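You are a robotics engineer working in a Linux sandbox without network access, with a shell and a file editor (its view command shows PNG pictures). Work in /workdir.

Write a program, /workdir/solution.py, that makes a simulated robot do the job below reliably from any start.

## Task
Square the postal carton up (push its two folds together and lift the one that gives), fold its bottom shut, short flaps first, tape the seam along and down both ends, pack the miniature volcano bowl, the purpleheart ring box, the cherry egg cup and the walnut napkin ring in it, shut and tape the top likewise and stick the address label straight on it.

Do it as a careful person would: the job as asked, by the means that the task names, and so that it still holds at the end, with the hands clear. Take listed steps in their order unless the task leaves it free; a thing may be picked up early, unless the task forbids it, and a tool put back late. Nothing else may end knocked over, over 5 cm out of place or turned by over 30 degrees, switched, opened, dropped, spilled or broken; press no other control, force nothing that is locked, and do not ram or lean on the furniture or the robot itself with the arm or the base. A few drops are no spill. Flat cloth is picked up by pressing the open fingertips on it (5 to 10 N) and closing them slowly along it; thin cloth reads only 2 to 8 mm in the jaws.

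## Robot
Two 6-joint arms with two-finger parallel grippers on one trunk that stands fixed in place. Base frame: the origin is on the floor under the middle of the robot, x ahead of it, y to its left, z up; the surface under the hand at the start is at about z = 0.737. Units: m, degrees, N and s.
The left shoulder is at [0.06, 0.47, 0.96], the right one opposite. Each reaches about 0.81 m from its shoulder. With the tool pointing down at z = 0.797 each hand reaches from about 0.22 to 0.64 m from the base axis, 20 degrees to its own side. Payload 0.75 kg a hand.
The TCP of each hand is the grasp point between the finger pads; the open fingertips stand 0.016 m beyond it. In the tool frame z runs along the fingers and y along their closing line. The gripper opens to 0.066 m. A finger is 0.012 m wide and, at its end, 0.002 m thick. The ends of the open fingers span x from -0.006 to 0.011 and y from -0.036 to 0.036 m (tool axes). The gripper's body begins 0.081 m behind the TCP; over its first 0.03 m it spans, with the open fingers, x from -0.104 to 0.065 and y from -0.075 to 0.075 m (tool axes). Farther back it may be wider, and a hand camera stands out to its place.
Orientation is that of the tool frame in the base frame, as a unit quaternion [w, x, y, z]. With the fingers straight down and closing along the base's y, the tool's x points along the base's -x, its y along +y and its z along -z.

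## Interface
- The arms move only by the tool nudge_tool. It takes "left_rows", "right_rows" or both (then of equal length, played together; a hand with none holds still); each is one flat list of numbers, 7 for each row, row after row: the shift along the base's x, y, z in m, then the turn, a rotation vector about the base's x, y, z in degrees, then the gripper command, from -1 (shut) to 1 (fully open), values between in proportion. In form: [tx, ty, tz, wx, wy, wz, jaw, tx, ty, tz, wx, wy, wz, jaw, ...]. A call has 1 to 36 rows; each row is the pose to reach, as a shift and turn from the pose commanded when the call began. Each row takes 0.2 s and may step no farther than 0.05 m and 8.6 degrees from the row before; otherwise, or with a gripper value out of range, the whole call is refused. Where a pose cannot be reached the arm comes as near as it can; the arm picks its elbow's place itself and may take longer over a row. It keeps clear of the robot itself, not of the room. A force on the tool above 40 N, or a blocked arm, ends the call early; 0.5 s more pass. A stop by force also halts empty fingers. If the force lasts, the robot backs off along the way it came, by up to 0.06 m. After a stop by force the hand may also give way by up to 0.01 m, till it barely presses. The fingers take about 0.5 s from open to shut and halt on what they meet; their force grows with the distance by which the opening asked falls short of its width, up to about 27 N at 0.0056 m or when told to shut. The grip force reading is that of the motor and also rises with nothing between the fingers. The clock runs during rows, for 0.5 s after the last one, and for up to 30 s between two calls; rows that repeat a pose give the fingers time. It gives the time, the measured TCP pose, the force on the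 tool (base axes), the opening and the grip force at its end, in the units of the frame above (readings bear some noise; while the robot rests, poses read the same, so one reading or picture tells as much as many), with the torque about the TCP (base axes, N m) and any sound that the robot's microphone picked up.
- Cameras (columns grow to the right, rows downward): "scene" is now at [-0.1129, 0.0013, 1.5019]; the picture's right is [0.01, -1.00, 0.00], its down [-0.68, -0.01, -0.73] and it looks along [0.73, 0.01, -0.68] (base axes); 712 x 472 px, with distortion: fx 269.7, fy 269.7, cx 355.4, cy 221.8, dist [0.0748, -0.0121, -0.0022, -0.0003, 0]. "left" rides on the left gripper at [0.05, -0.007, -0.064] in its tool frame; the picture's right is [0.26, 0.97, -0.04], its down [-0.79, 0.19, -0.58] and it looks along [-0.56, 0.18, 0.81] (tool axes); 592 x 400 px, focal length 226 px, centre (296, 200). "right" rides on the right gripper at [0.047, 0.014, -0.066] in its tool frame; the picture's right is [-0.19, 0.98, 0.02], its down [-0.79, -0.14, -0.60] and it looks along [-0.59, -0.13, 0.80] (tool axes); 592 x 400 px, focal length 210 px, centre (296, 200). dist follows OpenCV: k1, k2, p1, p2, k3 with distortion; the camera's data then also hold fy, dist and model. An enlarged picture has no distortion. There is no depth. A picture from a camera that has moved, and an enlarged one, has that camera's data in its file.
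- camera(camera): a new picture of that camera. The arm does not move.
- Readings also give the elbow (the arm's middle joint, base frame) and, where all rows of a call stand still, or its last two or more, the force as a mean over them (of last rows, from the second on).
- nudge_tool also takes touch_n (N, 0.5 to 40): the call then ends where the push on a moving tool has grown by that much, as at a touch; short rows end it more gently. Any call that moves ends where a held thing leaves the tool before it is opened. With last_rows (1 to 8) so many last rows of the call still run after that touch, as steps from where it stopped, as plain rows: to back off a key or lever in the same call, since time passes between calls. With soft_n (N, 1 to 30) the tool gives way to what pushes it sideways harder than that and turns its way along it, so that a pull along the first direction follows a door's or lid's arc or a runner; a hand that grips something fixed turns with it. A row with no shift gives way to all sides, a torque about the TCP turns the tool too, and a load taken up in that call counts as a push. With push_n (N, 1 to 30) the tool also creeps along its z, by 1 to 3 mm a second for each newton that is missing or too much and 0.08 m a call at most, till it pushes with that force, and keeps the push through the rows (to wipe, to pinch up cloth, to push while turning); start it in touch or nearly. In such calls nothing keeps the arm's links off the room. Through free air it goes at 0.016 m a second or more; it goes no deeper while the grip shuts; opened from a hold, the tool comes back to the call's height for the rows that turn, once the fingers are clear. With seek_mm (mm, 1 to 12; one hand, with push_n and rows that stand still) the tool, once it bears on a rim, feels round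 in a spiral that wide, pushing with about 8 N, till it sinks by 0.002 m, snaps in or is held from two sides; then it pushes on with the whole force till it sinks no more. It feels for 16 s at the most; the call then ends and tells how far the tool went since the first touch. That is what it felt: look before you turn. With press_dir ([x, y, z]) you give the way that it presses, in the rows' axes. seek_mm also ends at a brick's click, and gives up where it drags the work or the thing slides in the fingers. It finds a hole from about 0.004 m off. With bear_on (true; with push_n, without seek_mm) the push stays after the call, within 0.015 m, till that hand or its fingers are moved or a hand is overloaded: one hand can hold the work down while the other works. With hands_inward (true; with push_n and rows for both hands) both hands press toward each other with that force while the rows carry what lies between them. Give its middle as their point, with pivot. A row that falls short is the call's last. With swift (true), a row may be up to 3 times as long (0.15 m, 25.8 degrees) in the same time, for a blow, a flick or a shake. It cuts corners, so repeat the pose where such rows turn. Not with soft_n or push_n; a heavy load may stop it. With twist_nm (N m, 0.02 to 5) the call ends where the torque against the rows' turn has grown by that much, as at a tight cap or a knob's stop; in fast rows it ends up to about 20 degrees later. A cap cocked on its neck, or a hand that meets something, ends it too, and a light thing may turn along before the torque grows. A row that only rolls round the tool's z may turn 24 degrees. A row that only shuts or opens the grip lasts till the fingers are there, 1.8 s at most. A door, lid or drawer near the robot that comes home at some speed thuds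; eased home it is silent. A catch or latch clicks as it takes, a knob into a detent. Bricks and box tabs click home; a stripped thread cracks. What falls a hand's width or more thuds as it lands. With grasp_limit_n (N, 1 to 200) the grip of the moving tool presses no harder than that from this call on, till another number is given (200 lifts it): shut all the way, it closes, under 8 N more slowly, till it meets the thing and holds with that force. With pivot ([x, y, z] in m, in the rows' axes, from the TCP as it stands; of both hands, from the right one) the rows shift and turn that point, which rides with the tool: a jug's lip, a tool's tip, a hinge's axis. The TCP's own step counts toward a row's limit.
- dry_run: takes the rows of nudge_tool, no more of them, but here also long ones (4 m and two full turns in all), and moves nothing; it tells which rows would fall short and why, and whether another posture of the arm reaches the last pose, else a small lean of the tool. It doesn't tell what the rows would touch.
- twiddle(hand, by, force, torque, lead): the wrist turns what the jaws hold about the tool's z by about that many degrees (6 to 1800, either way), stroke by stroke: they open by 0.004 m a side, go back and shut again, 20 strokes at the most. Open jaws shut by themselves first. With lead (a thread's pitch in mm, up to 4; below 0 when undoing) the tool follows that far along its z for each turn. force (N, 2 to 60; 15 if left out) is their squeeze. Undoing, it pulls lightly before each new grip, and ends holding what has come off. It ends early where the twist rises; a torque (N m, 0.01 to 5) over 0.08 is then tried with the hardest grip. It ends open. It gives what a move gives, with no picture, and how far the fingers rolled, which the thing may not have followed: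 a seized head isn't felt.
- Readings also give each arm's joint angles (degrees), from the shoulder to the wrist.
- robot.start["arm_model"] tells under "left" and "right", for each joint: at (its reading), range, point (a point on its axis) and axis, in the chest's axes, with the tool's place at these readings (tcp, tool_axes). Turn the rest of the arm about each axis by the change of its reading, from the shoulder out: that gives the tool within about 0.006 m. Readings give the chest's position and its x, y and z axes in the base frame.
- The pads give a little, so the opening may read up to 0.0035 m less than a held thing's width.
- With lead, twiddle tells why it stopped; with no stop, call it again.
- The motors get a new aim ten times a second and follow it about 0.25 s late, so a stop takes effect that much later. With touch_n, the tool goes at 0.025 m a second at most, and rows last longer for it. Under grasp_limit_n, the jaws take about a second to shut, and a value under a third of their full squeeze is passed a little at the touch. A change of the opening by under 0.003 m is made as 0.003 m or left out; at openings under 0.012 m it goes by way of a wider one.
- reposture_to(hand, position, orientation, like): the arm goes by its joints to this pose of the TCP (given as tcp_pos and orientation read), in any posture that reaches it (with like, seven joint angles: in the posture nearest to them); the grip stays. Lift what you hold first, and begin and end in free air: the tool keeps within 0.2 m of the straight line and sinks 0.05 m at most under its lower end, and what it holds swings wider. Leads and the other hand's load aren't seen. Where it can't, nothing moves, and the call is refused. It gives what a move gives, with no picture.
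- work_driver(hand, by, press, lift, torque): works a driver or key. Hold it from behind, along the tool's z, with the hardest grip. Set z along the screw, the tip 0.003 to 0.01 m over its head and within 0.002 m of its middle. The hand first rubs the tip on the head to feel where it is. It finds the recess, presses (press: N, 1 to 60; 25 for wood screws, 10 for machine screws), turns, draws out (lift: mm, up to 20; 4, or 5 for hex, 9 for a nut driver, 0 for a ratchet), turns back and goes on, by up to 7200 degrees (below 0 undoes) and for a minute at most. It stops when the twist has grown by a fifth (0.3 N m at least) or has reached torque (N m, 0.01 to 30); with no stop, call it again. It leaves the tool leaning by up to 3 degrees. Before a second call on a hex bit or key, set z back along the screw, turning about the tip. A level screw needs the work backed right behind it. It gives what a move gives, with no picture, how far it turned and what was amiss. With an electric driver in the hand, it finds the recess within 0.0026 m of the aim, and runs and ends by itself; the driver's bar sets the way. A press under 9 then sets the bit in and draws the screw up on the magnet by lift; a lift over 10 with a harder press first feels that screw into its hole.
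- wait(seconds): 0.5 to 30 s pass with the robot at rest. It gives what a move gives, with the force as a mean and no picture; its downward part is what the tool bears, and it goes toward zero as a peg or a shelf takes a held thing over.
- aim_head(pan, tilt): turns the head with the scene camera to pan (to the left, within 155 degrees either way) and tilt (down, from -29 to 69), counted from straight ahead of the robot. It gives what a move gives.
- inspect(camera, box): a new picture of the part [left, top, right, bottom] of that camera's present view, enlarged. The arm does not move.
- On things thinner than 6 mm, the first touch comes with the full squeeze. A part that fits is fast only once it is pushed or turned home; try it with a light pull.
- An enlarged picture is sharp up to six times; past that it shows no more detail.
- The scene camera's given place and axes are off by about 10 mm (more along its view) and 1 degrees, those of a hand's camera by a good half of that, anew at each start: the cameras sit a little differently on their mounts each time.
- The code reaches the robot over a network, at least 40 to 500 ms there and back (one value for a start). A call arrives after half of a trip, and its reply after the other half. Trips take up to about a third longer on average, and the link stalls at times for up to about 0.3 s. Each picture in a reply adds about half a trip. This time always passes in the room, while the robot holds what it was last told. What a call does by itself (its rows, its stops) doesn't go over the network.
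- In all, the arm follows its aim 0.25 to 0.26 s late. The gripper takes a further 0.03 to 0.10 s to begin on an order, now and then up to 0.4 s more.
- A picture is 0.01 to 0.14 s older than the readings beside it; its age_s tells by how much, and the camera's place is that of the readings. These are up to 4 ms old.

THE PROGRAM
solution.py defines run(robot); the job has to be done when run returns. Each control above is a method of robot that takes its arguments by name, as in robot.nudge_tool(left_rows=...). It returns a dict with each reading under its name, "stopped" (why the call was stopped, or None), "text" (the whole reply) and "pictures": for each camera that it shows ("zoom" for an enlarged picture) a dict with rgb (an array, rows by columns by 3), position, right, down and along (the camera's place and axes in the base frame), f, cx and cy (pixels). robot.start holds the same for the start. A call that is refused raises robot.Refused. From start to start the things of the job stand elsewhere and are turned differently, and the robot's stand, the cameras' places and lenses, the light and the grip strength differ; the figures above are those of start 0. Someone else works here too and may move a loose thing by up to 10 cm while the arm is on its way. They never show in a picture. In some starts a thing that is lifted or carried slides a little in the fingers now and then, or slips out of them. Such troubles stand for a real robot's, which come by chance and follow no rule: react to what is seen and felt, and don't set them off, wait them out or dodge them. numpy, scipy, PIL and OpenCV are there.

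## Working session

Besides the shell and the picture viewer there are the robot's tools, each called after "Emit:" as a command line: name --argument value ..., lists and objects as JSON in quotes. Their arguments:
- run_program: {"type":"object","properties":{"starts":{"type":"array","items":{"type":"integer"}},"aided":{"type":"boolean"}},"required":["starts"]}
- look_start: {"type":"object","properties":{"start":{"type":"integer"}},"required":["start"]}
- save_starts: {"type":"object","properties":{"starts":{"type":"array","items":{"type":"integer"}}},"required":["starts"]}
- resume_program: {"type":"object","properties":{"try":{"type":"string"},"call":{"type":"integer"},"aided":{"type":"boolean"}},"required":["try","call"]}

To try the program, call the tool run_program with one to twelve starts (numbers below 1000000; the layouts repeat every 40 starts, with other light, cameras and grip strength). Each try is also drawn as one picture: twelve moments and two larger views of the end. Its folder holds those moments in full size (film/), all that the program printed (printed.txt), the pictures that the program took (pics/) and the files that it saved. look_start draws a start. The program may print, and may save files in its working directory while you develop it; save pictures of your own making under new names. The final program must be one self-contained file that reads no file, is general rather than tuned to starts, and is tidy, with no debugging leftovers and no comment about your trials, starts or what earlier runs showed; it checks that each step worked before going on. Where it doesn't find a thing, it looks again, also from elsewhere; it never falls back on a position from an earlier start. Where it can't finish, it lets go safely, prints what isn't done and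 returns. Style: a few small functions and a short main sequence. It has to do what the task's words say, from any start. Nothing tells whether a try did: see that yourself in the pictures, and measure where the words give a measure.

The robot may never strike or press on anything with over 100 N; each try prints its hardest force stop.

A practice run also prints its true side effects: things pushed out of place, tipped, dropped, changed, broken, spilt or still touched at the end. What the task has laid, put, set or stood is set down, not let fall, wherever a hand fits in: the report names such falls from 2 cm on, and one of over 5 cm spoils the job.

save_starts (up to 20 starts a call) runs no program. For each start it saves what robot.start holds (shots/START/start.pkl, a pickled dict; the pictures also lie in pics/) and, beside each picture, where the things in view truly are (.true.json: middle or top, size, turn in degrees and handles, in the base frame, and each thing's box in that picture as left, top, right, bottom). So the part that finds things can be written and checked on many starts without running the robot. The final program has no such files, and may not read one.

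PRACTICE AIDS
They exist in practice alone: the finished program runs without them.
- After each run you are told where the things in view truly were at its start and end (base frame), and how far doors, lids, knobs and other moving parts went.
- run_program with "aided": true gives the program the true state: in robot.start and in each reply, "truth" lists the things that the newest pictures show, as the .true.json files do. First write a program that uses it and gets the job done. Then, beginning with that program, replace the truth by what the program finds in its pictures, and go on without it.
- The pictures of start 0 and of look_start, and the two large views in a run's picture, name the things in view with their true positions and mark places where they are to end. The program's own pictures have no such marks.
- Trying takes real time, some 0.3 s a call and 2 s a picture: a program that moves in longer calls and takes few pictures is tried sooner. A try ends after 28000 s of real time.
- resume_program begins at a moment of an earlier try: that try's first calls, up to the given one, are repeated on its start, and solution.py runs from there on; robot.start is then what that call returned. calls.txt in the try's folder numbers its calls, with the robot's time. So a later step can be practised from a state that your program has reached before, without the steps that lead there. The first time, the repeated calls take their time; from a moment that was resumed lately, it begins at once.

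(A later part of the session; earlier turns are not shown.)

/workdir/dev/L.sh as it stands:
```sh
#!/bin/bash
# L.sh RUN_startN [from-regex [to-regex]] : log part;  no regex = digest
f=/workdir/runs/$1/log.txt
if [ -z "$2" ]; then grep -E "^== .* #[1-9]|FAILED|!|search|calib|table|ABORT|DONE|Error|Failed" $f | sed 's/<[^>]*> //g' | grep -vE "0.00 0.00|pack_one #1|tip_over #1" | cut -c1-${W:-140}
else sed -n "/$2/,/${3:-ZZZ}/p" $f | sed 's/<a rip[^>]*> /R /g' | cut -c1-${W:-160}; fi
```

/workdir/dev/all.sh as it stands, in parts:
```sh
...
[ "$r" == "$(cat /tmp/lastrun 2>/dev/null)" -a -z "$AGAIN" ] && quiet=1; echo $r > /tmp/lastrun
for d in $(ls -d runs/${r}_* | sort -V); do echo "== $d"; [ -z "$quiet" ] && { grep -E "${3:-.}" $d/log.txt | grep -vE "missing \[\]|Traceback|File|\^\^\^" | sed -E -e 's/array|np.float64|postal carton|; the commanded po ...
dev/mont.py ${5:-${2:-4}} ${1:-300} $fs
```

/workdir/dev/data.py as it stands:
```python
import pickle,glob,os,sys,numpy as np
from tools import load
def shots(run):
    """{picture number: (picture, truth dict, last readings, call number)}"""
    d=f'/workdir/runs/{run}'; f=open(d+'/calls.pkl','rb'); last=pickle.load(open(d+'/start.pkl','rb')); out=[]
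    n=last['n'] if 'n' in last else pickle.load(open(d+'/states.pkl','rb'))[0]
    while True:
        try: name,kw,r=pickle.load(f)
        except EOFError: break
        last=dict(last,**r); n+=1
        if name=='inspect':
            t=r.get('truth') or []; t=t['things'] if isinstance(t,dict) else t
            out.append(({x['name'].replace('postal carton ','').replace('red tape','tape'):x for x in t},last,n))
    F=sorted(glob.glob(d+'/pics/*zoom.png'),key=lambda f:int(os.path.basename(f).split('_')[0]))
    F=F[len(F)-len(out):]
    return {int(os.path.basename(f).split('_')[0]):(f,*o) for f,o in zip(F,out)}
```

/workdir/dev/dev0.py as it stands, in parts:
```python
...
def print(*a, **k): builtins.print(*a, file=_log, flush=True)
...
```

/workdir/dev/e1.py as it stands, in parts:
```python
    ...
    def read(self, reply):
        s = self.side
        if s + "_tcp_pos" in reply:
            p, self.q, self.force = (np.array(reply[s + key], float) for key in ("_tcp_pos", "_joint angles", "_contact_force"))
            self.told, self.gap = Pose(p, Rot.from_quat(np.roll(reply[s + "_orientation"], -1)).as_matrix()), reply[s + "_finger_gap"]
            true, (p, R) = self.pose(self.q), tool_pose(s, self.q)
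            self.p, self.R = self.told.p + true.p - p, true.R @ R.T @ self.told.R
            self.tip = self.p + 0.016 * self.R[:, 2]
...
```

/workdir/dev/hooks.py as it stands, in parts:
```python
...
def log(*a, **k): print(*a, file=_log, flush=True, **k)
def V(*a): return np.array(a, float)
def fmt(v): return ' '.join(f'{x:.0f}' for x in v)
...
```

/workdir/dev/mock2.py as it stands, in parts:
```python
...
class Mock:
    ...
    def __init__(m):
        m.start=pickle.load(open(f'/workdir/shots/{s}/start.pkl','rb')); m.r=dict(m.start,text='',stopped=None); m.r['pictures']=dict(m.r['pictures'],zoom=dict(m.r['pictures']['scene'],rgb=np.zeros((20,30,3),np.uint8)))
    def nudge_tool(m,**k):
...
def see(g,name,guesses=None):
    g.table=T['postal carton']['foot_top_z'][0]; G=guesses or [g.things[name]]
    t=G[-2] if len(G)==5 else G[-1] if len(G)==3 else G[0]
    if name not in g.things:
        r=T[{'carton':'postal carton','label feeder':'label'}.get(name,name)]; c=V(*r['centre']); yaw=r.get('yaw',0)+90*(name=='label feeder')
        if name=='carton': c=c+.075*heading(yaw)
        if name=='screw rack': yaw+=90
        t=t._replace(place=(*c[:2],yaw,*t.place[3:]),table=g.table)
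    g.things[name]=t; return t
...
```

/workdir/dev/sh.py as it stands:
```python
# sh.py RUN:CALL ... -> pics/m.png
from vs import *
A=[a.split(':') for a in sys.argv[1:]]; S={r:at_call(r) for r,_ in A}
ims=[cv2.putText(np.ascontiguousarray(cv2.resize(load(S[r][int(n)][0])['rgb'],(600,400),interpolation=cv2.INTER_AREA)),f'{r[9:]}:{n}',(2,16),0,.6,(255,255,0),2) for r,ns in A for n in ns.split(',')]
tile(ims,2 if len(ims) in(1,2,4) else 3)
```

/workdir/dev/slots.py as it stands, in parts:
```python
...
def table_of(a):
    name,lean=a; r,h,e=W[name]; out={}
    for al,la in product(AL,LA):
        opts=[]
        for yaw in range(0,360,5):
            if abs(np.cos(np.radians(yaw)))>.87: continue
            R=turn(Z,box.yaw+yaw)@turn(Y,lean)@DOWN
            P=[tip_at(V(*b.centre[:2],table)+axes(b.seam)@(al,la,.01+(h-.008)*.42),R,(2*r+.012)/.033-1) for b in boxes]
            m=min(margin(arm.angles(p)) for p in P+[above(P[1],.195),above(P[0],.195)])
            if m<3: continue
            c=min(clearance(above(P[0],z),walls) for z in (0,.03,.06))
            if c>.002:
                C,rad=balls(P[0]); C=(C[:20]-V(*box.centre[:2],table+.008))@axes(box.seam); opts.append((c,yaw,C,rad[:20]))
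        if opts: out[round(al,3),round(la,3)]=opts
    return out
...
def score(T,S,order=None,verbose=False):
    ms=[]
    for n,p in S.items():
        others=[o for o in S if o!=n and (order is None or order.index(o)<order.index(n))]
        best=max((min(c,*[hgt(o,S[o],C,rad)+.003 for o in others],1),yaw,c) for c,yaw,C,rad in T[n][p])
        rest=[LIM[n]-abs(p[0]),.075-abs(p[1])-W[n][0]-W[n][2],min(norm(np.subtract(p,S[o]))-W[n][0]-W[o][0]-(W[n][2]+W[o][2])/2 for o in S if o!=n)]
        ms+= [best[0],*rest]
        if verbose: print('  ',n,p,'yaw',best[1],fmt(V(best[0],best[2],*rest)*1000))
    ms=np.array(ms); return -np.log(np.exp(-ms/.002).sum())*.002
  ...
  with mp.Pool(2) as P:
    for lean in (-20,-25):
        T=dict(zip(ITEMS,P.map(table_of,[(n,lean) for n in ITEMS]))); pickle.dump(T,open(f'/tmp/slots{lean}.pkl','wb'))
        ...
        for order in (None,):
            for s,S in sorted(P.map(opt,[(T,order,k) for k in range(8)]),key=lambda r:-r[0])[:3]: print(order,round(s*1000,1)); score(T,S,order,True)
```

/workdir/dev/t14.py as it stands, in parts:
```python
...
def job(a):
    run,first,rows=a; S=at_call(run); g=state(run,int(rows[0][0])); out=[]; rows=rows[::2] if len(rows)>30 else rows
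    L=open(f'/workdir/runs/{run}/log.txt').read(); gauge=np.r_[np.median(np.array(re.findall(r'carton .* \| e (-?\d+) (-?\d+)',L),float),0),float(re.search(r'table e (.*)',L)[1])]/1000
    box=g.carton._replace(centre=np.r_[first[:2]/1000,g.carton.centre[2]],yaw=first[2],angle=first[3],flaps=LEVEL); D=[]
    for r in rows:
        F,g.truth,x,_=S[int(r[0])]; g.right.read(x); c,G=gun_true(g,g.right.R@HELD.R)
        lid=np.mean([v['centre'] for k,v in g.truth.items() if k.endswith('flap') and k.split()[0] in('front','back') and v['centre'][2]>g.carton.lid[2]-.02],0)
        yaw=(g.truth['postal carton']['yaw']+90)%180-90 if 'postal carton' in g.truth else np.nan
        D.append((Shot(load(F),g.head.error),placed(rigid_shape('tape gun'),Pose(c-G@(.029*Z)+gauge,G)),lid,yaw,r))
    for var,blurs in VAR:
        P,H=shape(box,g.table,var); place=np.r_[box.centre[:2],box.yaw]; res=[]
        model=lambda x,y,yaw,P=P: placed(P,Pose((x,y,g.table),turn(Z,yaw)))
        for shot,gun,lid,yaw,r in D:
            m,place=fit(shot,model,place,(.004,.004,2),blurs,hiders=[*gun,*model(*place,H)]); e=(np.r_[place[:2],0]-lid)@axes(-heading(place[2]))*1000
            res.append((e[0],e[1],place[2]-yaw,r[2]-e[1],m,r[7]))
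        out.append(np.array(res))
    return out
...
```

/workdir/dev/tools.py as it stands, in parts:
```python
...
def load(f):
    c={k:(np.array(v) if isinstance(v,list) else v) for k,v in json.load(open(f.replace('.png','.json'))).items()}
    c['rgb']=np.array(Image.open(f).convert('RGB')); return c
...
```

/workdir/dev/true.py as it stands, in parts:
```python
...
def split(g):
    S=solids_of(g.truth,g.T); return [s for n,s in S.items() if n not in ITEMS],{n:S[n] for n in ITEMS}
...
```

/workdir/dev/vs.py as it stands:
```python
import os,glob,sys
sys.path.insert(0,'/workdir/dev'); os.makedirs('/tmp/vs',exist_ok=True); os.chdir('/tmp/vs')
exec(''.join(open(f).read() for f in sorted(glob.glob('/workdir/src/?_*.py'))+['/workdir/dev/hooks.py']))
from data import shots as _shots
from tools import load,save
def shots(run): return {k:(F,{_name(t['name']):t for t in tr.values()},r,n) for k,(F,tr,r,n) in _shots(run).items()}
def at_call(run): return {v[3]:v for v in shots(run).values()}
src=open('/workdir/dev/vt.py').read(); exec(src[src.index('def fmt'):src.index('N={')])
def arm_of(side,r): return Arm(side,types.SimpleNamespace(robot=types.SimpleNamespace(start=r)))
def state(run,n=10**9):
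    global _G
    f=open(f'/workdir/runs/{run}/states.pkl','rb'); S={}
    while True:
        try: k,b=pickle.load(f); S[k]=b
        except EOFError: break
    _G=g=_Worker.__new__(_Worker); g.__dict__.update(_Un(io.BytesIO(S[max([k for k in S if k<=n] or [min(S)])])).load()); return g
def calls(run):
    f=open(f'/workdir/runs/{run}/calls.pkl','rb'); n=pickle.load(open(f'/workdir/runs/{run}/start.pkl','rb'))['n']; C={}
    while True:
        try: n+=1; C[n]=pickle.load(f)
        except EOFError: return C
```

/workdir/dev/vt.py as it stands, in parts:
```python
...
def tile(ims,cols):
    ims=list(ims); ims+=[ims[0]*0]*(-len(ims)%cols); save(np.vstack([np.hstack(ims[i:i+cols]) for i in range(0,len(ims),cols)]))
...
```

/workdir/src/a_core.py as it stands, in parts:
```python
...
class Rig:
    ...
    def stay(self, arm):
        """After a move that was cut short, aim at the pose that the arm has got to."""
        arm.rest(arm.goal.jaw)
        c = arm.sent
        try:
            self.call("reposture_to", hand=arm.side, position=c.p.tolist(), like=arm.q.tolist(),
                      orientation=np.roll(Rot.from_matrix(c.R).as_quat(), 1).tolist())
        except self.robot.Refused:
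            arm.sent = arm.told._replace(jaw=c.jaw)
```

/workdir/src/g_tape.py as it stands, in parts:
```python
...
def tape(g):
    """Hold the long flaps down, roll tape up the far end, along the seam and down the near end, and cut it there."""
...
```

```bash
cd /workdir/dev && cat > cs.py <<'E'
# cs.py RUN a b side : calls summary
from vs import *
run,a,b,s=sys.argv[1],int(sys.argv[2]),int(sys.argv[3]),sys.argv[4]; C=calls(run); S=at_call(run)
for n in range(a,b+1):
    name,kw,r=C[n]
    if name in('nudge_tool','reposture_to','wait'):
        print(n,name[:5],*(f"{k[0]}{len(v)//7} j{v[6]:.2f}>{v[-1]:.2f}" if 'rows' in k else f'{k}={v}' for k,v in kw.items() if 'rows' in k or 'limit' in k),'t',r['clock'],'gap',r[s+'_finger_gap'],r[s+'_grip_force'],'p',fmt(V(*r[s+'_tcp_pos'])*1000),'F',fmt(r[s+'_contact_force']),'q',fmt(r[s+'_joint angles']),*[l for l in r['text'].split('\n') if l.startswith('heard')])
    elif n in S and len(sys.argv)>5 and sys.argv[5] in S[n][1]: t=S[n][1][sys.argv[5]]; print(n,'   ',t['centre'],t.get('yaw'),t.get('tilt'))
E
export OMP_NUM_THREADS=1; python3 cs.py 088_start10 345 358 left "volcano bowl"; grep -E "^  4[2-6][0-9] carton" ../runs/088_start26/log.txt; python3 cs.py 088_start26 455 470 right "volcano bowl"; python3 sh.py 088_start10:352,356 088_start26:457,463
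```

```text
345 nudge l2 j1.00>1.00 t 737.5 gap 0.0655 0.0 p 354 114 818 F 0 -1 2 q 50 33 0 90 0 58 92
346 nudge grasp_limit_n=15 l8 j1.00>-1.00 t 741.4 gap 0.0428 15.4 p 356 115 769 F 1 -1 1 q 50 39 0 90 0 53 92
347     [0.36, 0.118, 0.757] -125.0 0
348 nudge l5 j-1.00>-1.00 t 743.8 gap 0.0428 15.7 p 357 117 849 F 0 -1 -3 q 50 30 0 88 0 64 92
349 nudge l2 j-1.00>-1.00 t 745.1 gap 0.0428 15.4 p 299 102 851 F 5 -5 -1 q 57 26 0 94 0 61 99
350 nudge l3 j-1.00>-1.00 t 746.6 gap 0.0428 14.7 p 298 103 803 F -0 -0 1 q 57 31 0 97 0 54 99
351 nudge l4 j-1.00>-1.00 t 748.3 gap 0.0428 15.0 p 297 101 771 F 2 -0 2 q 57 35 0 97 0 50 100
352     [0.3, 0.103, 0.759] -125.0 0
353 nudge grasp_limit_n=200 l4 j0.66>0.66 t 750.8 gap 0.0548 0.1 p 297 101 771 F -0 -1 2 q 57 35 0 97 0 49 100 heard: thud
354 nudge l5 j0.66>0.66 t 752.7 gap 0.0548 0.0 p 297 101 850 F -0 0 -3 q 57 26 0 94 0 61 100
355 nudge l13 j0.66>0.66 t 756.2 gap 0.0548 0.1 p 293 448 1032 F 3 -1 2 q 6 -22 0 118 -0 86 5
356     [0.234, -0.253, 0.017] -34.0 0
357     [0.234, -0.253, 0.017] -34.0 0
358     [0.234, -0.253, 0.017] -34.0 0
  434 carton 0.55 401 -126 -20 87 -20 -0 -21 0 | e -2 -2 yaw -20 tilt 90 a 88 tb-22
  451 carton 0.55 401 -126 -20 87 -20 -0 -21 0 | e -2 -2 yaw -20 tilt 90 a 88 tb-22
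455 nudge r6 j1.00>1.00 t 840.8 gap 0.0661 0.1 p 292 118 806 F 1 0 2 q 68 52 0 60 1 44 0
456 nudge grasp_limit_n=15 r8 j1.00>-1.00 t 844.9 gap 0.0395 12.2 p 290 117 758 F -1 -1 2 q 68 56 0 60 2 40 -0
457     [0.291, 0.128, 0.752] 60.0 0
458 nudge r12 j-1.00>-1.00 t 848.2 gap 0.0392 16.4 p 289 120 970 F -2 -7 -3 q 68 44 0 42 1 70 1
459 nudge r6 j-1.00>-1.00 t 850.0 gap 0.0392 15.8 p 362 -87 966 F 4 4 -0 q 44 16 0 90 21 59 -55
460 nudge r6 j-1.00>-1.00 t 851.9 gap 0.0392 16.6 p 363 -88 851 F 0 1 2 q 44 26 0 99 28 42 -65
461 nudge r8 j-1.00>-1.00 t 853.6 gap 0.0392 15.7 p 374 -84 843 F 2 1 2 q 43 27 0 100 33 39 -70
462 repos t 854.5 gap 0.0392 16.3 p 372 -85 844 F -1 -0 0 q 43 27 0 100 34 39 -70
463     [0.371, -0.073, 0.837] 82.0 4
464 nudge grasp_limit_n=200 l3 j0.95>0.95 t 855.9 gap 0.0392 16.2 p 372 -85 844 F -2 -1 -0 q 43 27 0 100 34 39 -70
465 nudge l3 j0.95>0.95 t 857.2 gap 0.0392 16.2 p 372 -85 844 F -2 -1 0 q 43 27 0 100 34 39 -70
466 nudge r1 j-1.00>-1.00 t 858.0 gap 0.0392 16.0 p 375 -84 845 F -1 -2 6 q 43 27 0 100 34 39 -70
467 nudge grasp_limit_n=200 r3 j0.55>0.55 t 859.3 gap 0.0514 0.1 p 372 -84 846 F -0 -2 -2 q 43 27 0 99 34 40 -70
468 nudge r11 j0.55>0.55 t 862.1 gap 0.0514 0.0 p 374 -85 996 F -0 0 -3 q 43 16 0 86 24 62 -55
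469 nudge l15 j0.95>0.95 r15 j0.55>0.55 t 865.8 gap 0.0514 0.1 p 402 -447 1119 F 0 0 -3 q 3 -2 0 81 1 101 6
470     [0.323, -0.072, 0.761] 91.0 146
```

View /workdir/pics/m.png

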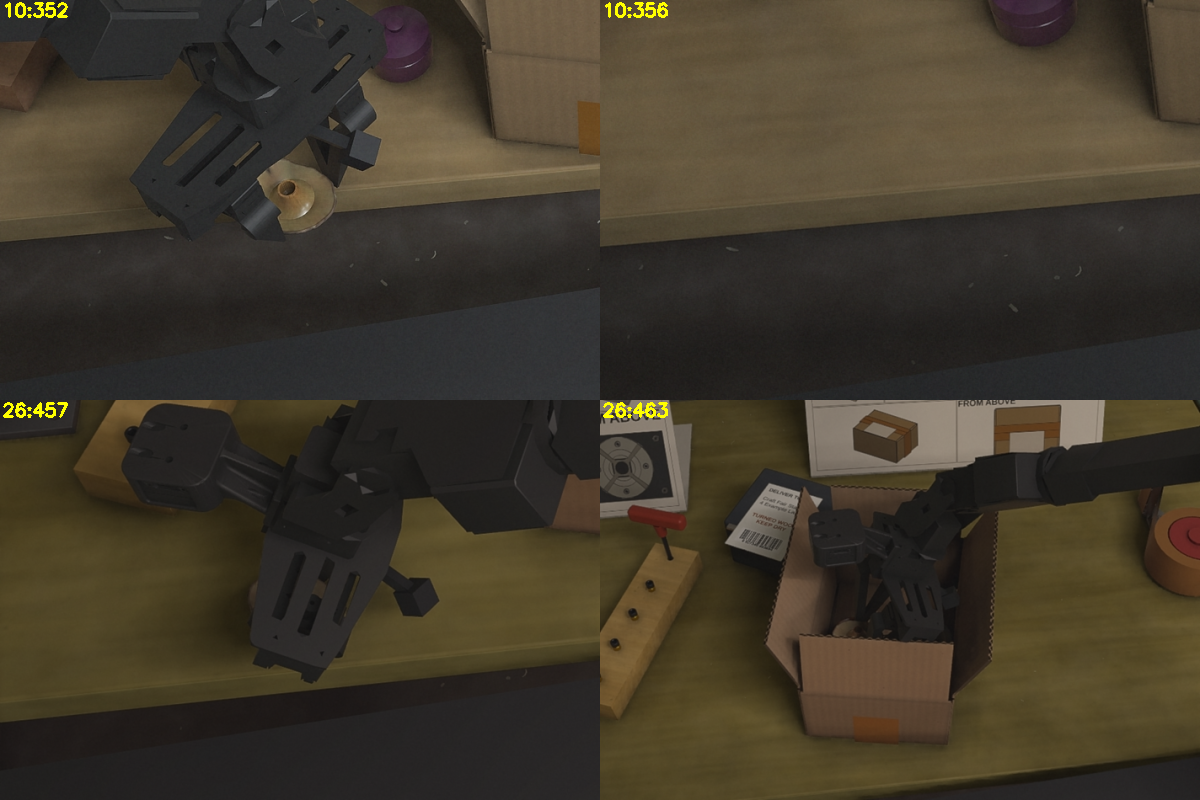

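```bash
cd /workdir && grep -h "^  in " runs/088*/log.txt | sort | awk '{printf "%s %s %s %s; ", $3,$4,$5,$6}'; echo; W=150 dev/L.sh 088_start7 "== 7 pack_one #0" "== 11" | grep -vE "^==|pack " | cut -c1-135 | grep -vE "carton 0.[56]. 40[0-9] -1[12]" | head -44; ls shots | tr '\n' ' '
```

```text
cup 14 34 81; cup 15 35 72; cup 3 31 111; cup 3 31 111; cup 3 35 60; cup 7 34 48; cup 7 34 48; cup 7 35 48; ring 12 21 -54; ring 12 22 -54; ring 13 21 -54; ring 13 21 -54; ring 13 22 -54; ring 2 24 -42; ring 2 24 -42; ring 2 24 -42; ring 2 25 -42; box 11 6 -105; box 13 7 -102; box 13 7 -126; box 6 13 -93; box 7 12 -87; box 7 16 -93; box 7 17 -93; box 7 9 -93; bowl -6 34 111; bowl -6 35 114; bowl 0 31 126; bowl 0 32 126; bowl 10 31 126; bowl 10 32 126; bowl 10 32 126; 
  331 egg cup 0.77 358 142 15 | e 3 -4 yaw -115
  332 napkin ring 0.68 290 183 12 | e 2 -4 yaw 124
  333 ring box 0.74 298 93 -2 | e 3 -3 yaw -143
  search volcano bowl 0.33 0.50
  336 volcano bowl 0.34 463 30 -92 | e 2 -4 yaw -83
  in ring box 13 7 -126
  338 ring box 0.71 298 93 -2 | e 3 -3 yaw -143
  341 grip: 294 98 756 yaw -143 tilt 0 z -2 40 tip 299 95 12 | r 0 1 -0 F 0 2 2 g 45
  347 put: 369 -143 765 yaw 43 tilt 1 z 7 49 tip 375 -147 21 | r 1 -0 -1 F 0 1 1 g 45
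  352 carton 0.42 401 -120 -20 88 -20 0 -25 8 | e ? yaw -20 tilt 90 a -1 tb-25
  353 egg cup 0.78 358 142 18 | e 3 -4 yaw -115
  354 napkin ring 0.69 290 183 12 | e 2 -4 yaw 124
  355 volcano bowl 0.34 463 31 -93 | e 2 -3 yaw -83
  shift egg cup left 358 142 737 -> 300 110 737 0 -20 -17 -11 -3 14 14 16 17 21 22 48 49 ease 100 71 -1.00
  358 egg cup 0.75 357 142 22 | e 2 -4 yaw -115
  361 grip: 337 121 761 yaw -87 tilt 47 z -10 59 tip 358 138 18 | l 1 -4 6 F -2 1 12 g 8
  362 FAILED the egg cup is not in the hand @880: 422 -45 787 yaw -20 tilt 90 a 88 bf90 bl90 tf-20 | l 1 -4 6 F -2 1 12 g 8
  370 carton 0.42 401 -121 -20 88 -20 0 -24 8 | e ? yaw -20 tilt 90 a -1 tb-25
  search egg cup 0.28 0.78
  373 egg cup 0.30 346 136 21 | e -3 2 yaw -43 TILT 84
  374 napkin ring 0.69 290 183 13 | e 2 -4 yaw 124
  375 volcano bowl 0.34 463 30 -92 | e 2 -4 yaw -83
  shift egg cup left 346 136 737 -> 300 110 737 -20 -51 -47 -45 -32 -26 -3 14 14 16 22 48 49 ease 100 76 -1.00
  378 egg cup 0.27 346 136 19 | e -3 2 yaw -43 TILT 84
  381 grip: 349 135 755 yaw -43 tilt 84 z -13 49 tip 347 137 11 | l 1 0 -1 F -0 -0 3 g 47
  ! 382 stopped in row 3 (left hand): the held thing left the tool
  388 put: 298 110 755 yaw -73 tilt 84 z -7 43 tip 298 107 15 | l -2 -3 2 F -4 3 7 g 37
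  392 egg cup 0.27 303 110 3 | e -4 5 yaw -37 TILT 84
  393 carton 0.43 401 -120 -20 88 -20 0 -25 8 | e ? yaw -20 tilt 90 a -1 tb-25
  394 egg cup 0.27 303 110 4 | e -4 5 yaw -37 TILT 84
  395 napkin ring 0.68 290 183 13 | e 2 -4 yaw 124
  396 volcano bowl 0.35 463 30 -92 | e 2 -4 yaw -83
  in egg cup 14 34 81
  398 egg cup 0.27 303 110 6 | e -4 5 yaw -37 TILT 84
  401 grip: 298 113 755 yaw -32 tilt 84 z -10 45 tip 303 109 10 | r -0 -0 -2 F 2 3 1 g 30
  406 put: 418 -85 766 yaw -81 tilt 72 z -2 59 tip 423 -91 22 | r 2 -1 -0 F 0 2 1 g 28
  410 carton 0.42 401 -121 -20 87 -20 0 -24 0 | e ? yaw -20 tilt 90 a -1 tb-25
  411 napkin ring 0.70 290 183 12 | e 2 -4 yaw 124
  412 volcano bowl 0.34 463 30 -92 | e 2 -4 yaw -83
  shift napkin ring left 290 183 737 -> 290 120 737 0 28 36 41 47 47 47 47 48 48 48 49 50 ease 100 100 -1.00
  415 napkin ring 0.68 290 183 13 | e 2 -4 yaw 124
  418 grip: 287 187 751 yaw 124 tilt 0 z -2 29 tip 288 182 7 | l -1 -0 -3 F 0 1 3 g 47
  423 put: 288 126 752 yaw 124 tilt 0 z -1 31 tip 289 121 8 | l -1 1 -2 F -0 -0 2 g 47
  428 carton 0.42 401 -121 -20 88 -20 0 -24 0 | e ? yaw -20 tilt 90 a -1 tb-25
```

```bash
cd /workdir/dev && export OMP_NUM_THREADS=1; W=140 ./L.sh 088_start6 "== 9 pack_one #1" "== 11" | grep -vE "^==|carton 0" | grep -E "grip|put|FAIL|search|TILT|shift|  in |pack|napkin" | awk '!(/napkin ring 0\./ && c++>8)' | head -48; python3 cs.py 088_start6 484 487 right | cut -c1-120;  python3 cs.py 088_start6 553 556 left | cut -c1-120; python3 cs.py 088_start6 881 895 right "tape gun" | cut -c1-130
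```

```text
  483 napkin ring 0.81 473 110 3 | e -5 1 yaw -178
  pack egg cup 80 -900
  in egg cup 3 31 111
  489 FAILED a thing slipped from the hand @876: 424 -49 794 yaw -20 tilt 90 a 88 bb90 bf90 bl90 tf-17 | r -0 -0 -0 F 1 5 -1 g 0
  497 napkin ring 0.81 473 109 4 | e -5 0 yaw -178
  pack egg cup -900 -900
  shift egg cup left 346 130 745 -> 410 80 745 0 -198 -195 -194 -188 -177 -176 -174 -154 -153 -132 -111 -95 ease 100 100 -1.00
  503 grip: 353 129 762 yaw -121 tilt 1 z -3 36 tip 348 130 13 | l 2 -0 -1 F 2 -0 1 g 44
  508 put: 418 81 762 yaw -121 tilt 1 z -2 37 tip 413 82 14 | l 3 2 -0 F -0 1 1 g 44
  515 napkin ring 0.69 473 110 3 | e -5 1 yaw -178
  pack egg cup -55 -900
  shift egg cup left 411 81 745 -> 340 120 745 0 -99 -95 -57 -53 -36 -35 -4 4 17 25 41 44 ease 100 100 -1.00
  521 grip: 419 78 761 yaw -121 tilt 0 z -3 35 tip 411 79 13 | l 0 -2 -1 F 0 1 1 g 44
  526 put: 348 120 762 yaw -120 tilt 0 z -2 36 tip 340 120 14 | l 0 -0 -0 F 0 0 1 g 44
  533 napkin ring 0.80 473 109 3 | e -5 0 yaw -178
  pack egg cup 78 -900
  in egg cup 3 31 111
  538 grip: 349 123 761 yaw -117 tilt 1 z -3 36 tip 342 117 8 | r -0 -2 -5 F -2 -1 2 g 40
  543 put: 419 -81 775 yaw -76 tilt 1 z 11 50 tip 420 -89 23 | r 1 -1 -1 F 1 0 2 g 39
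  548 napkin ring 0.81 473 109 3 | e -5 0 yaw -178
  pack napkin ring -900
  shift napkin ring left 473 109 745 -> 340 120 745 0 -53 -43 -37 -24 -5 -2 3 17 18 24 26 44 ease 100 100 -1.00
  551 napkin ring 0.80 473 109 1 | e -5 0 yaw -178
  554 grip: 481 108 759 yaw 178 tilt 0 z -3 31 tip 473 108 10 | l 1 -2 0 F -1 1 1 g 45
  557 FAILED the napkin ring is not in the hand @880:  | l -1 5 -5 F 7 -7 -1 g 3
  search napkin ring 0.02 0.81
  pack napkin ring -207
  shift napkin ring left 368 62 745 -> 340 120 745 0 -935 -934 -934 -934 -934 -194 -173 -58 0 20 22 44 ease 100 100 -0.97
  612 grip: 369 67 759 yaw 52 tilt 179 z -3 32 tip 362 65 6 | l -6 3 -4 F -4 4 2 g 46
  617 put: 347 124 762 yaw 53 tilt 180 z -1 34 tip 340 123 9 | l -0 3 -2 F 0 0 1 g 46
  621 napkin ring 0.81 343 124 1 | e -4 0 yaw 53 TILT 180
  623 napkin ring 0.81 343 124 -1 | e -4 0 yaw 53 TILT 180
  pack napkin ring -900
  shift napkin ring left 343 124 745 -> 420 80 745 0 -194 -189 -173 -173 -173 -152 -152 -131 -111 -110 -97 -89 ease 100 100 -1.00
  630 grip: 346 122 759 yaw 52 tilt 180 z -3 31 tip 342 125 8 | l -1 1 -2 F 0 1 3 g 48
  635 put: 424 76 760 yaw 53 tilt 180 z -2 33 tip 420 80 10 | l -0 -0 -0 F -1 -2 2 g 48
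  pack napkin ring -54
  shift napkin ring left 420 77 745 -> 340 120 745 0 -57 -53 -36 -23 -5 -5 4 14 20 25 26 44 ease 100 100 -1.00
  648 grip: 422 79 759 yaw 52 tilt 180 z -3 31 tip 420 79 9 | l 0 2 -1 F 1 -1 4 g 47
  653 put: 342 122 759 yaw 52 tilt 180 z -3 31 tip 339 122 10 | l -1 2 -1 F 1 -1 2 g 47
  pack napkin ring 79
  in napkin ring 2 24 -42
  664 grip: 341 122 759 yaw 52 tilt 180 z -3 31 tip 340 122 8 | r 2 -0 -2 F -2 -8 2 g 47
  668 FAILED a move was cut short @876: 424 -49 794 yaw -20 tilt 90 a 88 bf90 bl90 tf-17 | r -0 1 -5 F 4 10 0 g 47
  pack napkin ring 75
  in napkin ring 2 24 -42
  764 grip: 354 118 759 yaw 46 tilt 180 z -3 31 tip 350 114 5 | r -3 -1 -5 F -3 -4 3 g 47
  769 put: 440 -177 772 yaw -70 tilt 180 z 10 44 tip 438 -171 20 | r 2 -3 -0 F 1 -0 2 g 47
484 nudge r19 j1.00>1.00 t 917.0 gap 0.0654 0.0 p 344 105 980 F -4 -8 -1 q 65 49 0 30 -4 77 2
486 nudge r6 j1.00>1.00 t 919.3 gap 0.0654 0.1 p 343 106 815 F 0 2 2 q 65 54 0 54 -4 50 3
487 nudge grasp_limit_n=15 r8 j1.00>-1.00 t 923.2 gap 0.019 0.1 p 341 101 766 F 2 5 -1 q 65 58 0 56 -4 44 4
553 nudge grasp_limit_n=15 l8 j1.00>-1.00 t 1037.3 gap 0.0452 16.0 p 473 104 774 F -1 1 1 q 41 53 0 60 2 66 63
555 nudge l5 j-1.00>-1.00 t 1040.1 gap 0.0262 0.1 p 471 106 851 F 3 -4 1 q 41 47 0 57 1 77 63
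556 repos t 1041.0 gap 0.0027 0.2 p 470 111 846 F 7 -7 -1 q 41 47 0 58 1 77 63
881 nudge r3 j-1.00>-1.00 t 1521.0 gap 0.022 31.8 p 138 -0 915 F 2 -4 -1 q 104 31 0 113 -99 74 69
882 nudge r25 j-1.00>-1.00 t 1526.9 gap 0.022 32.6 p 247 -28 1001 F -2 1 -8 q 80 4 0 116 -76 35 52
883 nudge r12 j-1.00>-1.00 t 1530.0 gap 0.022 32.0 p 210 -19 1136 F -1 0 -8 q 86 -3 0 96 -48 51 23 heard: snap
884 nudge l6 j0.60>0.60 t 1532.0 gap 0.022 32.1 p 210 -19 1136 F 0 2 -8 q 86 -3 0 96 -48 52 23
885 nudge r16 j-1.00>-1.00 t 1535.9 gap 0.0217 31.3 p 398 -454 1118 F -5 -0 -8 q 3 -2 0 82 -0 102 -0
886 nudge r18 j-1.00>-1.00 t 1540.2 gap 0.0 24.5 p 431 -509 1081 F -0 -0 -1 q -6 3 0 82 -0 95 98 heard: thud
887 repos t 1541.2 gap 0.0 25.4 p 432 -507 1085 F 1 -0 -4 q -6 3 0 82 0 95 98
889 nudge grasp_limit_n=200 l3 j0.96>0.96 t 1542.8 gap 0.0 25.3 p 432 -507 1085 F -1 0 -3 q -6 3 0 82 0 95 98
890 nudge l6 j0.96>0.96 t 1544.7 gap 0.0 24.7 p 432 -507 1085 F 1 -0 -3 q -6 3 0 82 0 95 98
891 nudge grasp_limit_n=200 r3 j-0.64>-0.64 t 1546.1 gap 0.0122 0.1 p 434 -506 1087 F -0 0 -2 q -6 3 0 82 1 95 98
892 nudge r3 j-0.64>-0.64 t 1547.4 gap 0.0122 0.1 p 433 -504 1126 F -5 -0 -3 q -6 4 0 72 1 103 98
893 nudge l18 j0.96>0.96 r18 j-0.64>-0.64 t 1551.8 gap 0.0122 0.1 p 398 -451 1117 F 5 0 2 q 4 -2 0 82 -1 101 0
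894     [0.435, -0.625, 0.792] 103.0 90
895     [0.435, -0.625, 0.792] 103.0 90
```

```bash
cd /workdir/dev && export OMP_NUM_THREADS=1; cat > edge.py <<'E'
from vs import *
ims=[]
for s in range(30):
    d=pickle.load(open(f'/workdir/shots/{s}/start.pkl','rb')); P=d['pictures']['scene']; T=json.load(open(glob.glob(f'/workdir/shots/{s}/pics/*scene*.true.json')[0])); T=T['things'] if isinstance(T,dict) else T
    z=[t for t in T if t['name']=='postal carton'][0]['foot_top_z'][0]
    xs,ys=np.arange(.40,.15,-.002),np.arange(.36,-.2,-.002); G=np.array([[(x,y,z) for y in ys] for x in xs])
    A=np.column_stack([P[k] for k in('right','down','along')]); c=(G-P['position'])@A
    px=cv2.projectPoints(c.reshape(-1,3),np.zeros(3),np.zeros(3),np.array([[P['f'],0,P['cx']],[0,P['f'],P['cy']],[0,0,1]]),np.array(P.get('dist',[0]*5),float))[0].reshape(len(xs),len(ys),2).astype('f')
    im=np.ascontiguousarray(np.clip(cv2.remap(P['rgb'],px,None,cv2.INTER_LINEAR)*1.4,0,255).astype('u1'))
    for x in (.2,.25,.3,.35): r=int((.4-x)/.002); cv2.line(im,(125,r),(135,r),(255,0,0),1)
    ims.append(cv2.putText(im,str(s),(2,120),0,.5,(255,255,0),1))
tile(ims,5)
E
python3 edge.py
```

```text
Traceback (most recent call last):
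  File "/workdir/dev/edge.py", line 5, in <module>
    z=[t for t in T if t['name']=='postal carton'][0]['foot_top_z'][0]
      ~~~~~~~~~~~~~~~~~~~~~~~~~~~~~~~~~~~~~~~~~~~~^^^
IndexError: list index out of range
```

View /workdir/pics/m.png

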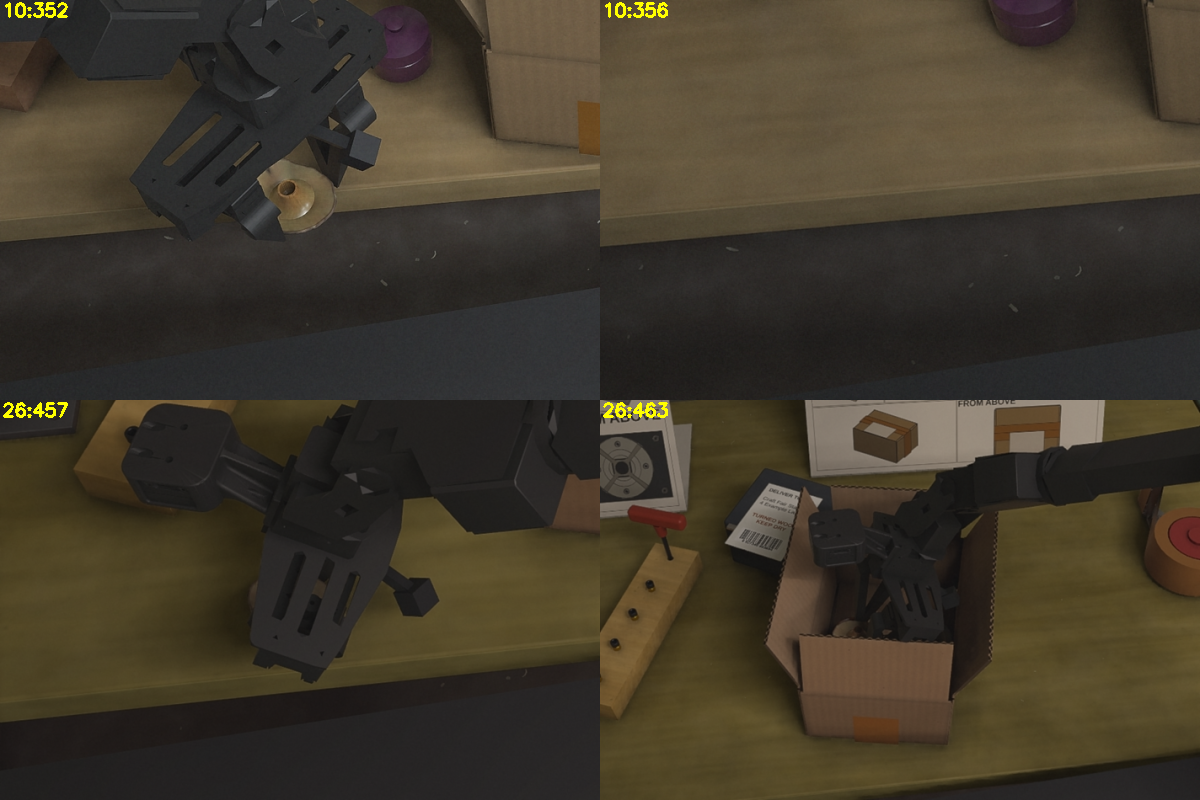

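```bash
cd /workdir/dev && export OMP_NUM_THREADS=1; sed -i "s/    z=\[t for t in T.*/    z=min([t['foot_top_z'][0] for t in T if .72<t.get('foot_top_z',[0])[0]]+[.75])/" edge.py; python3 edge.py && echo ok
```

```text
ok
```

View /workdir/pics/m.png

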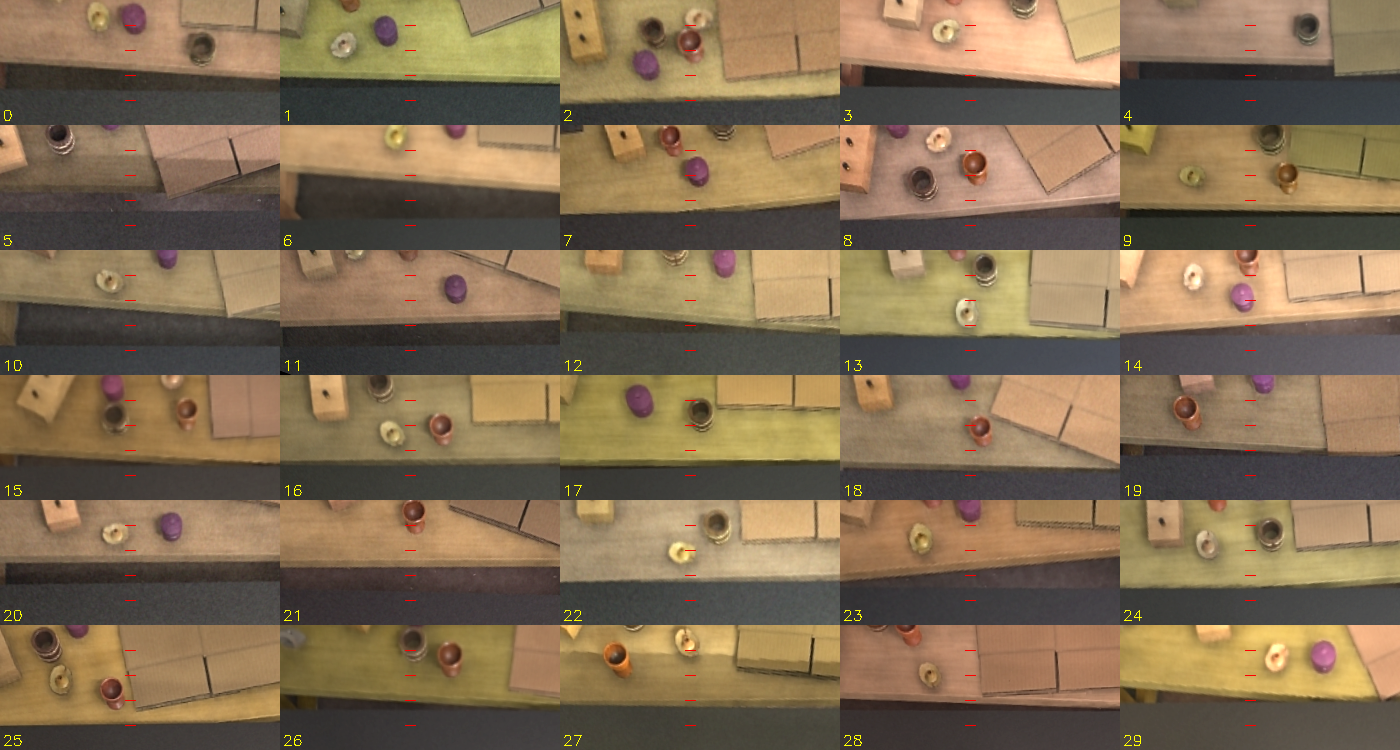

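```bash
cd /workdir/dev && export OMP_NUM_THREADS=1
python3 - <<'E'
s=open('slots.py').read()
s=s.replace(".01+(h-.008)*.42),R,",".01+(h-.008)*.42)-R@(.003,0,-.009)*(1,1,0),R,").replace("for lean in (-20,-25)","for lean in (-24,-29)").replace("[:3]: print","[:2]: print").replace("+.003 for o in others","+.005 for o in others")
open('slots.py','w').write(s)
E
python3 slots.py 2>&1 | sed 's/np.float64//g'
```

```text
lean -24
None 4.8
   egg cup (-0.012, 0.02) yaw 145 9 9 10 31 15
   napkin ring (0.052, 0.032) yaw 50 6 7 28 18 17
   ring box (0.02, -0.032) yaw 295 11 12 10 20 15
   volcano bowl (-0.048, -0.032) yaw 230 9 9 32 16 16
None 4.8
   egg cup (-0.012, -0.02) yaw 215 9 9 10 31 15
   napkin ring (0.052, -0.032) yaw 310 6 7 28 18 17
   ring box (0.02, 0.032) yaw 65 11 12 10 20 15
   volcano bowl (-0.048, 0.032) yaw 130 9 9 32 16 16
lean -29
None 4.2
   egg cup (0.016, -0.024) yaw 300 9 9 6 27 18
   napkin ring (-0.06, -0.032) yaw 225 6 6 20 18 28
   ring box (-0.02, 0.036) yaw 115 15 16 10 16 24
   volcano bowl (0.056, 0.028) yaw 40 9 9 24 20 18
None 4.2
   egg cup (-0.016, 0.024) yaw 120 9 9 6 27 18
   napkin ring (0.06, 0.032) yaw 45 6 6 20 18 28
   ring box (0.02, -0.032) yaw 295 11 12 10 20 20
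   volcano bowl (-0.056, -0.028) yaw 220 9 9 24 20 18
```

```bash
cd /workdir && W=125 dev/L.sh 088_start25 "== 1 stand" "FAILED" | grep -vE "pinch|hang|short:|ease"; grep -h "bench" runs/088_start25/log.txt; grep -h " held " runs/088*/log.txt | grep rot | awk '{printf "%s %s %s r %s %s %s; ", $4,$5,$6,$8,$9,$10}'; echo; W=150 dev/L.sh 088_start15 "  place" "== 1" | grep -vE "grip:|put:|shift" | tail -16; cd dev; OMP_NUM_THREADS=1 python3 cs.py 088_start15 217 219 left
```

```text
== 1 stand #0 call 173 t 312 cpu 28
  175 carton 0.41 356 -21 -76 93 0 0 0 -0 | e -2 2 yaw -76 tilt 0 a 92 
  185 carton 0.49 407 -132 -18 102 0 -1 -0 0 | e ? yaw 162 tilt 90 a -1 
== 2 fold_short_flaps #0 call 185 t 337 cpu 30
  194 carton 0.48 406 -131 -26 92 -1 91 -2 92 | e ? yaw 154 tilt 90 a -1 bb-2
== 3 fold_long_flaps #0 call 194 t 368 cpu 32
  200 long: 434 -61 875 yaw 161 tilt 90 a 87 bb90 bf90 bl91 br94 | l 0 -2 2 F 4 -5 12 g 66 | r 1 1 4 F 1 -0 14 g 66
  203 carton 0.52 405 -131 -18 92 52 110 54 93 | e ? yaw 161 tilt 90 a -1 bb53
== 4 tape #0 call 203 t 397 cpu 34
  204 tape gun 0.78 520 -338 -5
  207 tape gun 0.69 520 -338 -5 | e -1 4 yaw -6
  214 0.68 held 140 33 147 rot 6 0 2 e -1 0 0
  218 carton 0.38 411 -108 -16 94 88 110 88 78 | e -1 3 yaw 163 tilt 90 a 87 bb90 bf79 bl91 br94
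  !! limit 220 right -99 sing 83 23 36 0 26 27 89 -46 main:203/_run_code:88/tape:1380/aim:1343
  221 0.72 e 0 -3 -2 box 2 -2 -4 TRUE -146 -3 12 miss -8 -5 -11 lag -5 -3 -15 fix 7 4 9
  !! limit 222 right -99 sing 92 24 43 0 15 27 92 -44 main:203/_run_code:88/tape:1380/aim:1343
  223 0.74 e 0 -3 -1 box 2 -2 -4 TRUE -137 4 -2 miss 1 1 -23 lag -6 -3 -31 fix 6 3 27
  !! limit 224 right -99 sing 93 24 44 0 15 26 93 -43 main:203/_run_code:88/tape:1380/aim:1343
  ! 224 right hand out of reach, approached as far as the arm can: row 1 (row 1: the arm is stretched; short by 0.008 m and 0
  226 FAILED a move was cut short @1380: 438 -38 874 yaw 163 tilt 90 a 87 bb90 bf79 bl91 br94 | l -3 -3 -1 F 2 -8 17 g 53 | r
  place 392 -60 -80 -> 360 -100 -75 bench 400 -125 748
  place 364 -100 -77 -> 364 -100 -77 bench 400 -125 748
154 25 126 r -3 -5 3; 147 33 135 r 4 -2 2; 155 30 126 r -1 -5 1; 140 33 147 r 6 0 2; 145 31 139 r 5 -2 2; 148 31 134 r 3 -3 2; 145 33 137 r 5 -2 2; 141 34 142 r 5 -1 2; 153 27 129 r -3 -4 2; 146 31 135 r 3 -3 2; 153 24 127 r -2 -5 3; 154 30 128 r -2 -4 1; 153 30 129 r 0 -4 1; 149 32 133 r 3 -3 2; 
  place 352 -100 -72 -> 360 -120 -75 bench 400 -125 741
  slide -4 -25 -97 0
  230 carton 0.41 350 -94 -72 24 -0 0 0 -0 | e -5 -4 yaw -72 tilt 0 a 24 
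  235 carton 0.53 368 -125 -74 3 0 -0 -0 -0 | e ? yaw -74 tilt 0 a -1 
  place 368 -125 -74 -> 360 -140 -74 bench 400 -125 741
  slide -4 -25 -97 0
  237 carton 0.43 368 -125 -74 3 0 -0 0 -0 | e -5 -4 yaw -74 tilt 0 a 3 
  242 carton 0.53 365 -144 -74 2 -0 -0 0 0 | e -5 -4 yaw -74 tilt 0 a 2 
  place 365 -144 -74 -> 365 -144 -74 bench 400 -125 741
  244 carton 0.49 365 -144 -74 2 -0 0 -0 -0 | e -5 -4 yaw -74 tilt 0 a 2 
  261 up -2 1 force 25 span 0.349: 349 -61 743 yaw -74 tilt 0 a 8  | l 6 3 1 F -5 18 2 g 66 | r -3 8 -0 F 2 -23 1 g 44
  263 span 0.347: 348 -61 743 yaw -74 tilt 0 a 39  | l 4 4 -1 F -7 10 4 g 66 | r -4 7 -2 F 0 -4 -1 g 43
  265 square: 350 -64 746 yaw -74 tilt 2 a 90  | l 6 5 -1 F 1 2 3 g 66 | r -1 2 5 F -3 -6 20 g 44
  269 over: 360 -67 743 yaw -74 tilt 0 a 135  | l -0 1 0 F 2 -4 -2 g 66 | r 11 -8 15 F -3 -12 27 g 44
  273 carton 0.52 348 -51 -74 98 -0 -0 -0 -0 | e ? yaw -74 tilt 0 a 98 
== 1 stand #0 call 273 t 450 cpu 45
217 nudge l13 j1.00>1.00 r13 j0.30>0.30 t 343.4 gap 0.0653 0.0 p 277 54 771 F -7 8 4 q 51 35 0 104 48 38 -50
219 nudge l18 j1.00>1.00 r18 j0.30>0.30 t 346.0 gap 0.0656 0.1 p 270 59 760 F -1 1 2 q 58 32 0 123 137 18 -148
```

```bash
cd /workdir/dev && export OMP_NUM_THREADS=1; cat > /tmp/a.py <<'E'
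from vs import *
for run in sorted(glob.glob('/workdir/runs/088*')):
    run=run.split('/')[-1]; C=calls(run); L=open(f'/workdir/runs/{run}/log.txt').read(); out=[]
    for m in re.finditer(r'carton [\d.]+ (-?\d+) (-?\d+) (-?\d+) [^\n]*\n== \d+ tape.*?(\d+) [\d.]+ held.*?(\d+) carton [\d.]+ (-?\d+) (-?\d+) (-?\d+)',L,re.S):
        v=[int(x) for x in m.groups()]; n=v[4]
        out.append(f"at {v[0]},{v[1]} moved {v[5]-v[0]},{v[6]-v[1]},{v[7]-v[2]} q3 {min(C[k][2]['right_joint angles'][3] for k in range(n,n+25) if C[k][0]=='nudge_tool'):.0f}")
    print(run[9:],' | '.join(out))
E
python3 -c "exec(open('/tmp/a.py').read())"
```

```text
10 at 388,-120 moved 6,23,4 q3 47
15 at 403,-130 moved 7,24,4 q3 31 | at 411,-118 moved 3,22,2 q3 62
25 at 405,-131 moved 6,23,2 q3 15 | at 410,-108 moved 2,21,1 q3 56
26 at 390,-124 moved 5,21,0 q3 44
4 at 396,-124 moved 3,20,0 q3 43 | at 403,-117 moved -1,19,-1 q3 69
6 at 390,-127 moved 2,21,1 q3 50 | at 419,-97 moved -9,-23,1 q3 71
7 at 395,-127 moved 7,24,0 q3 53
8 at 400,-130 moved 6,25,4 q3 42 | at 408,-119 moved 5,24,2 q3 54
```

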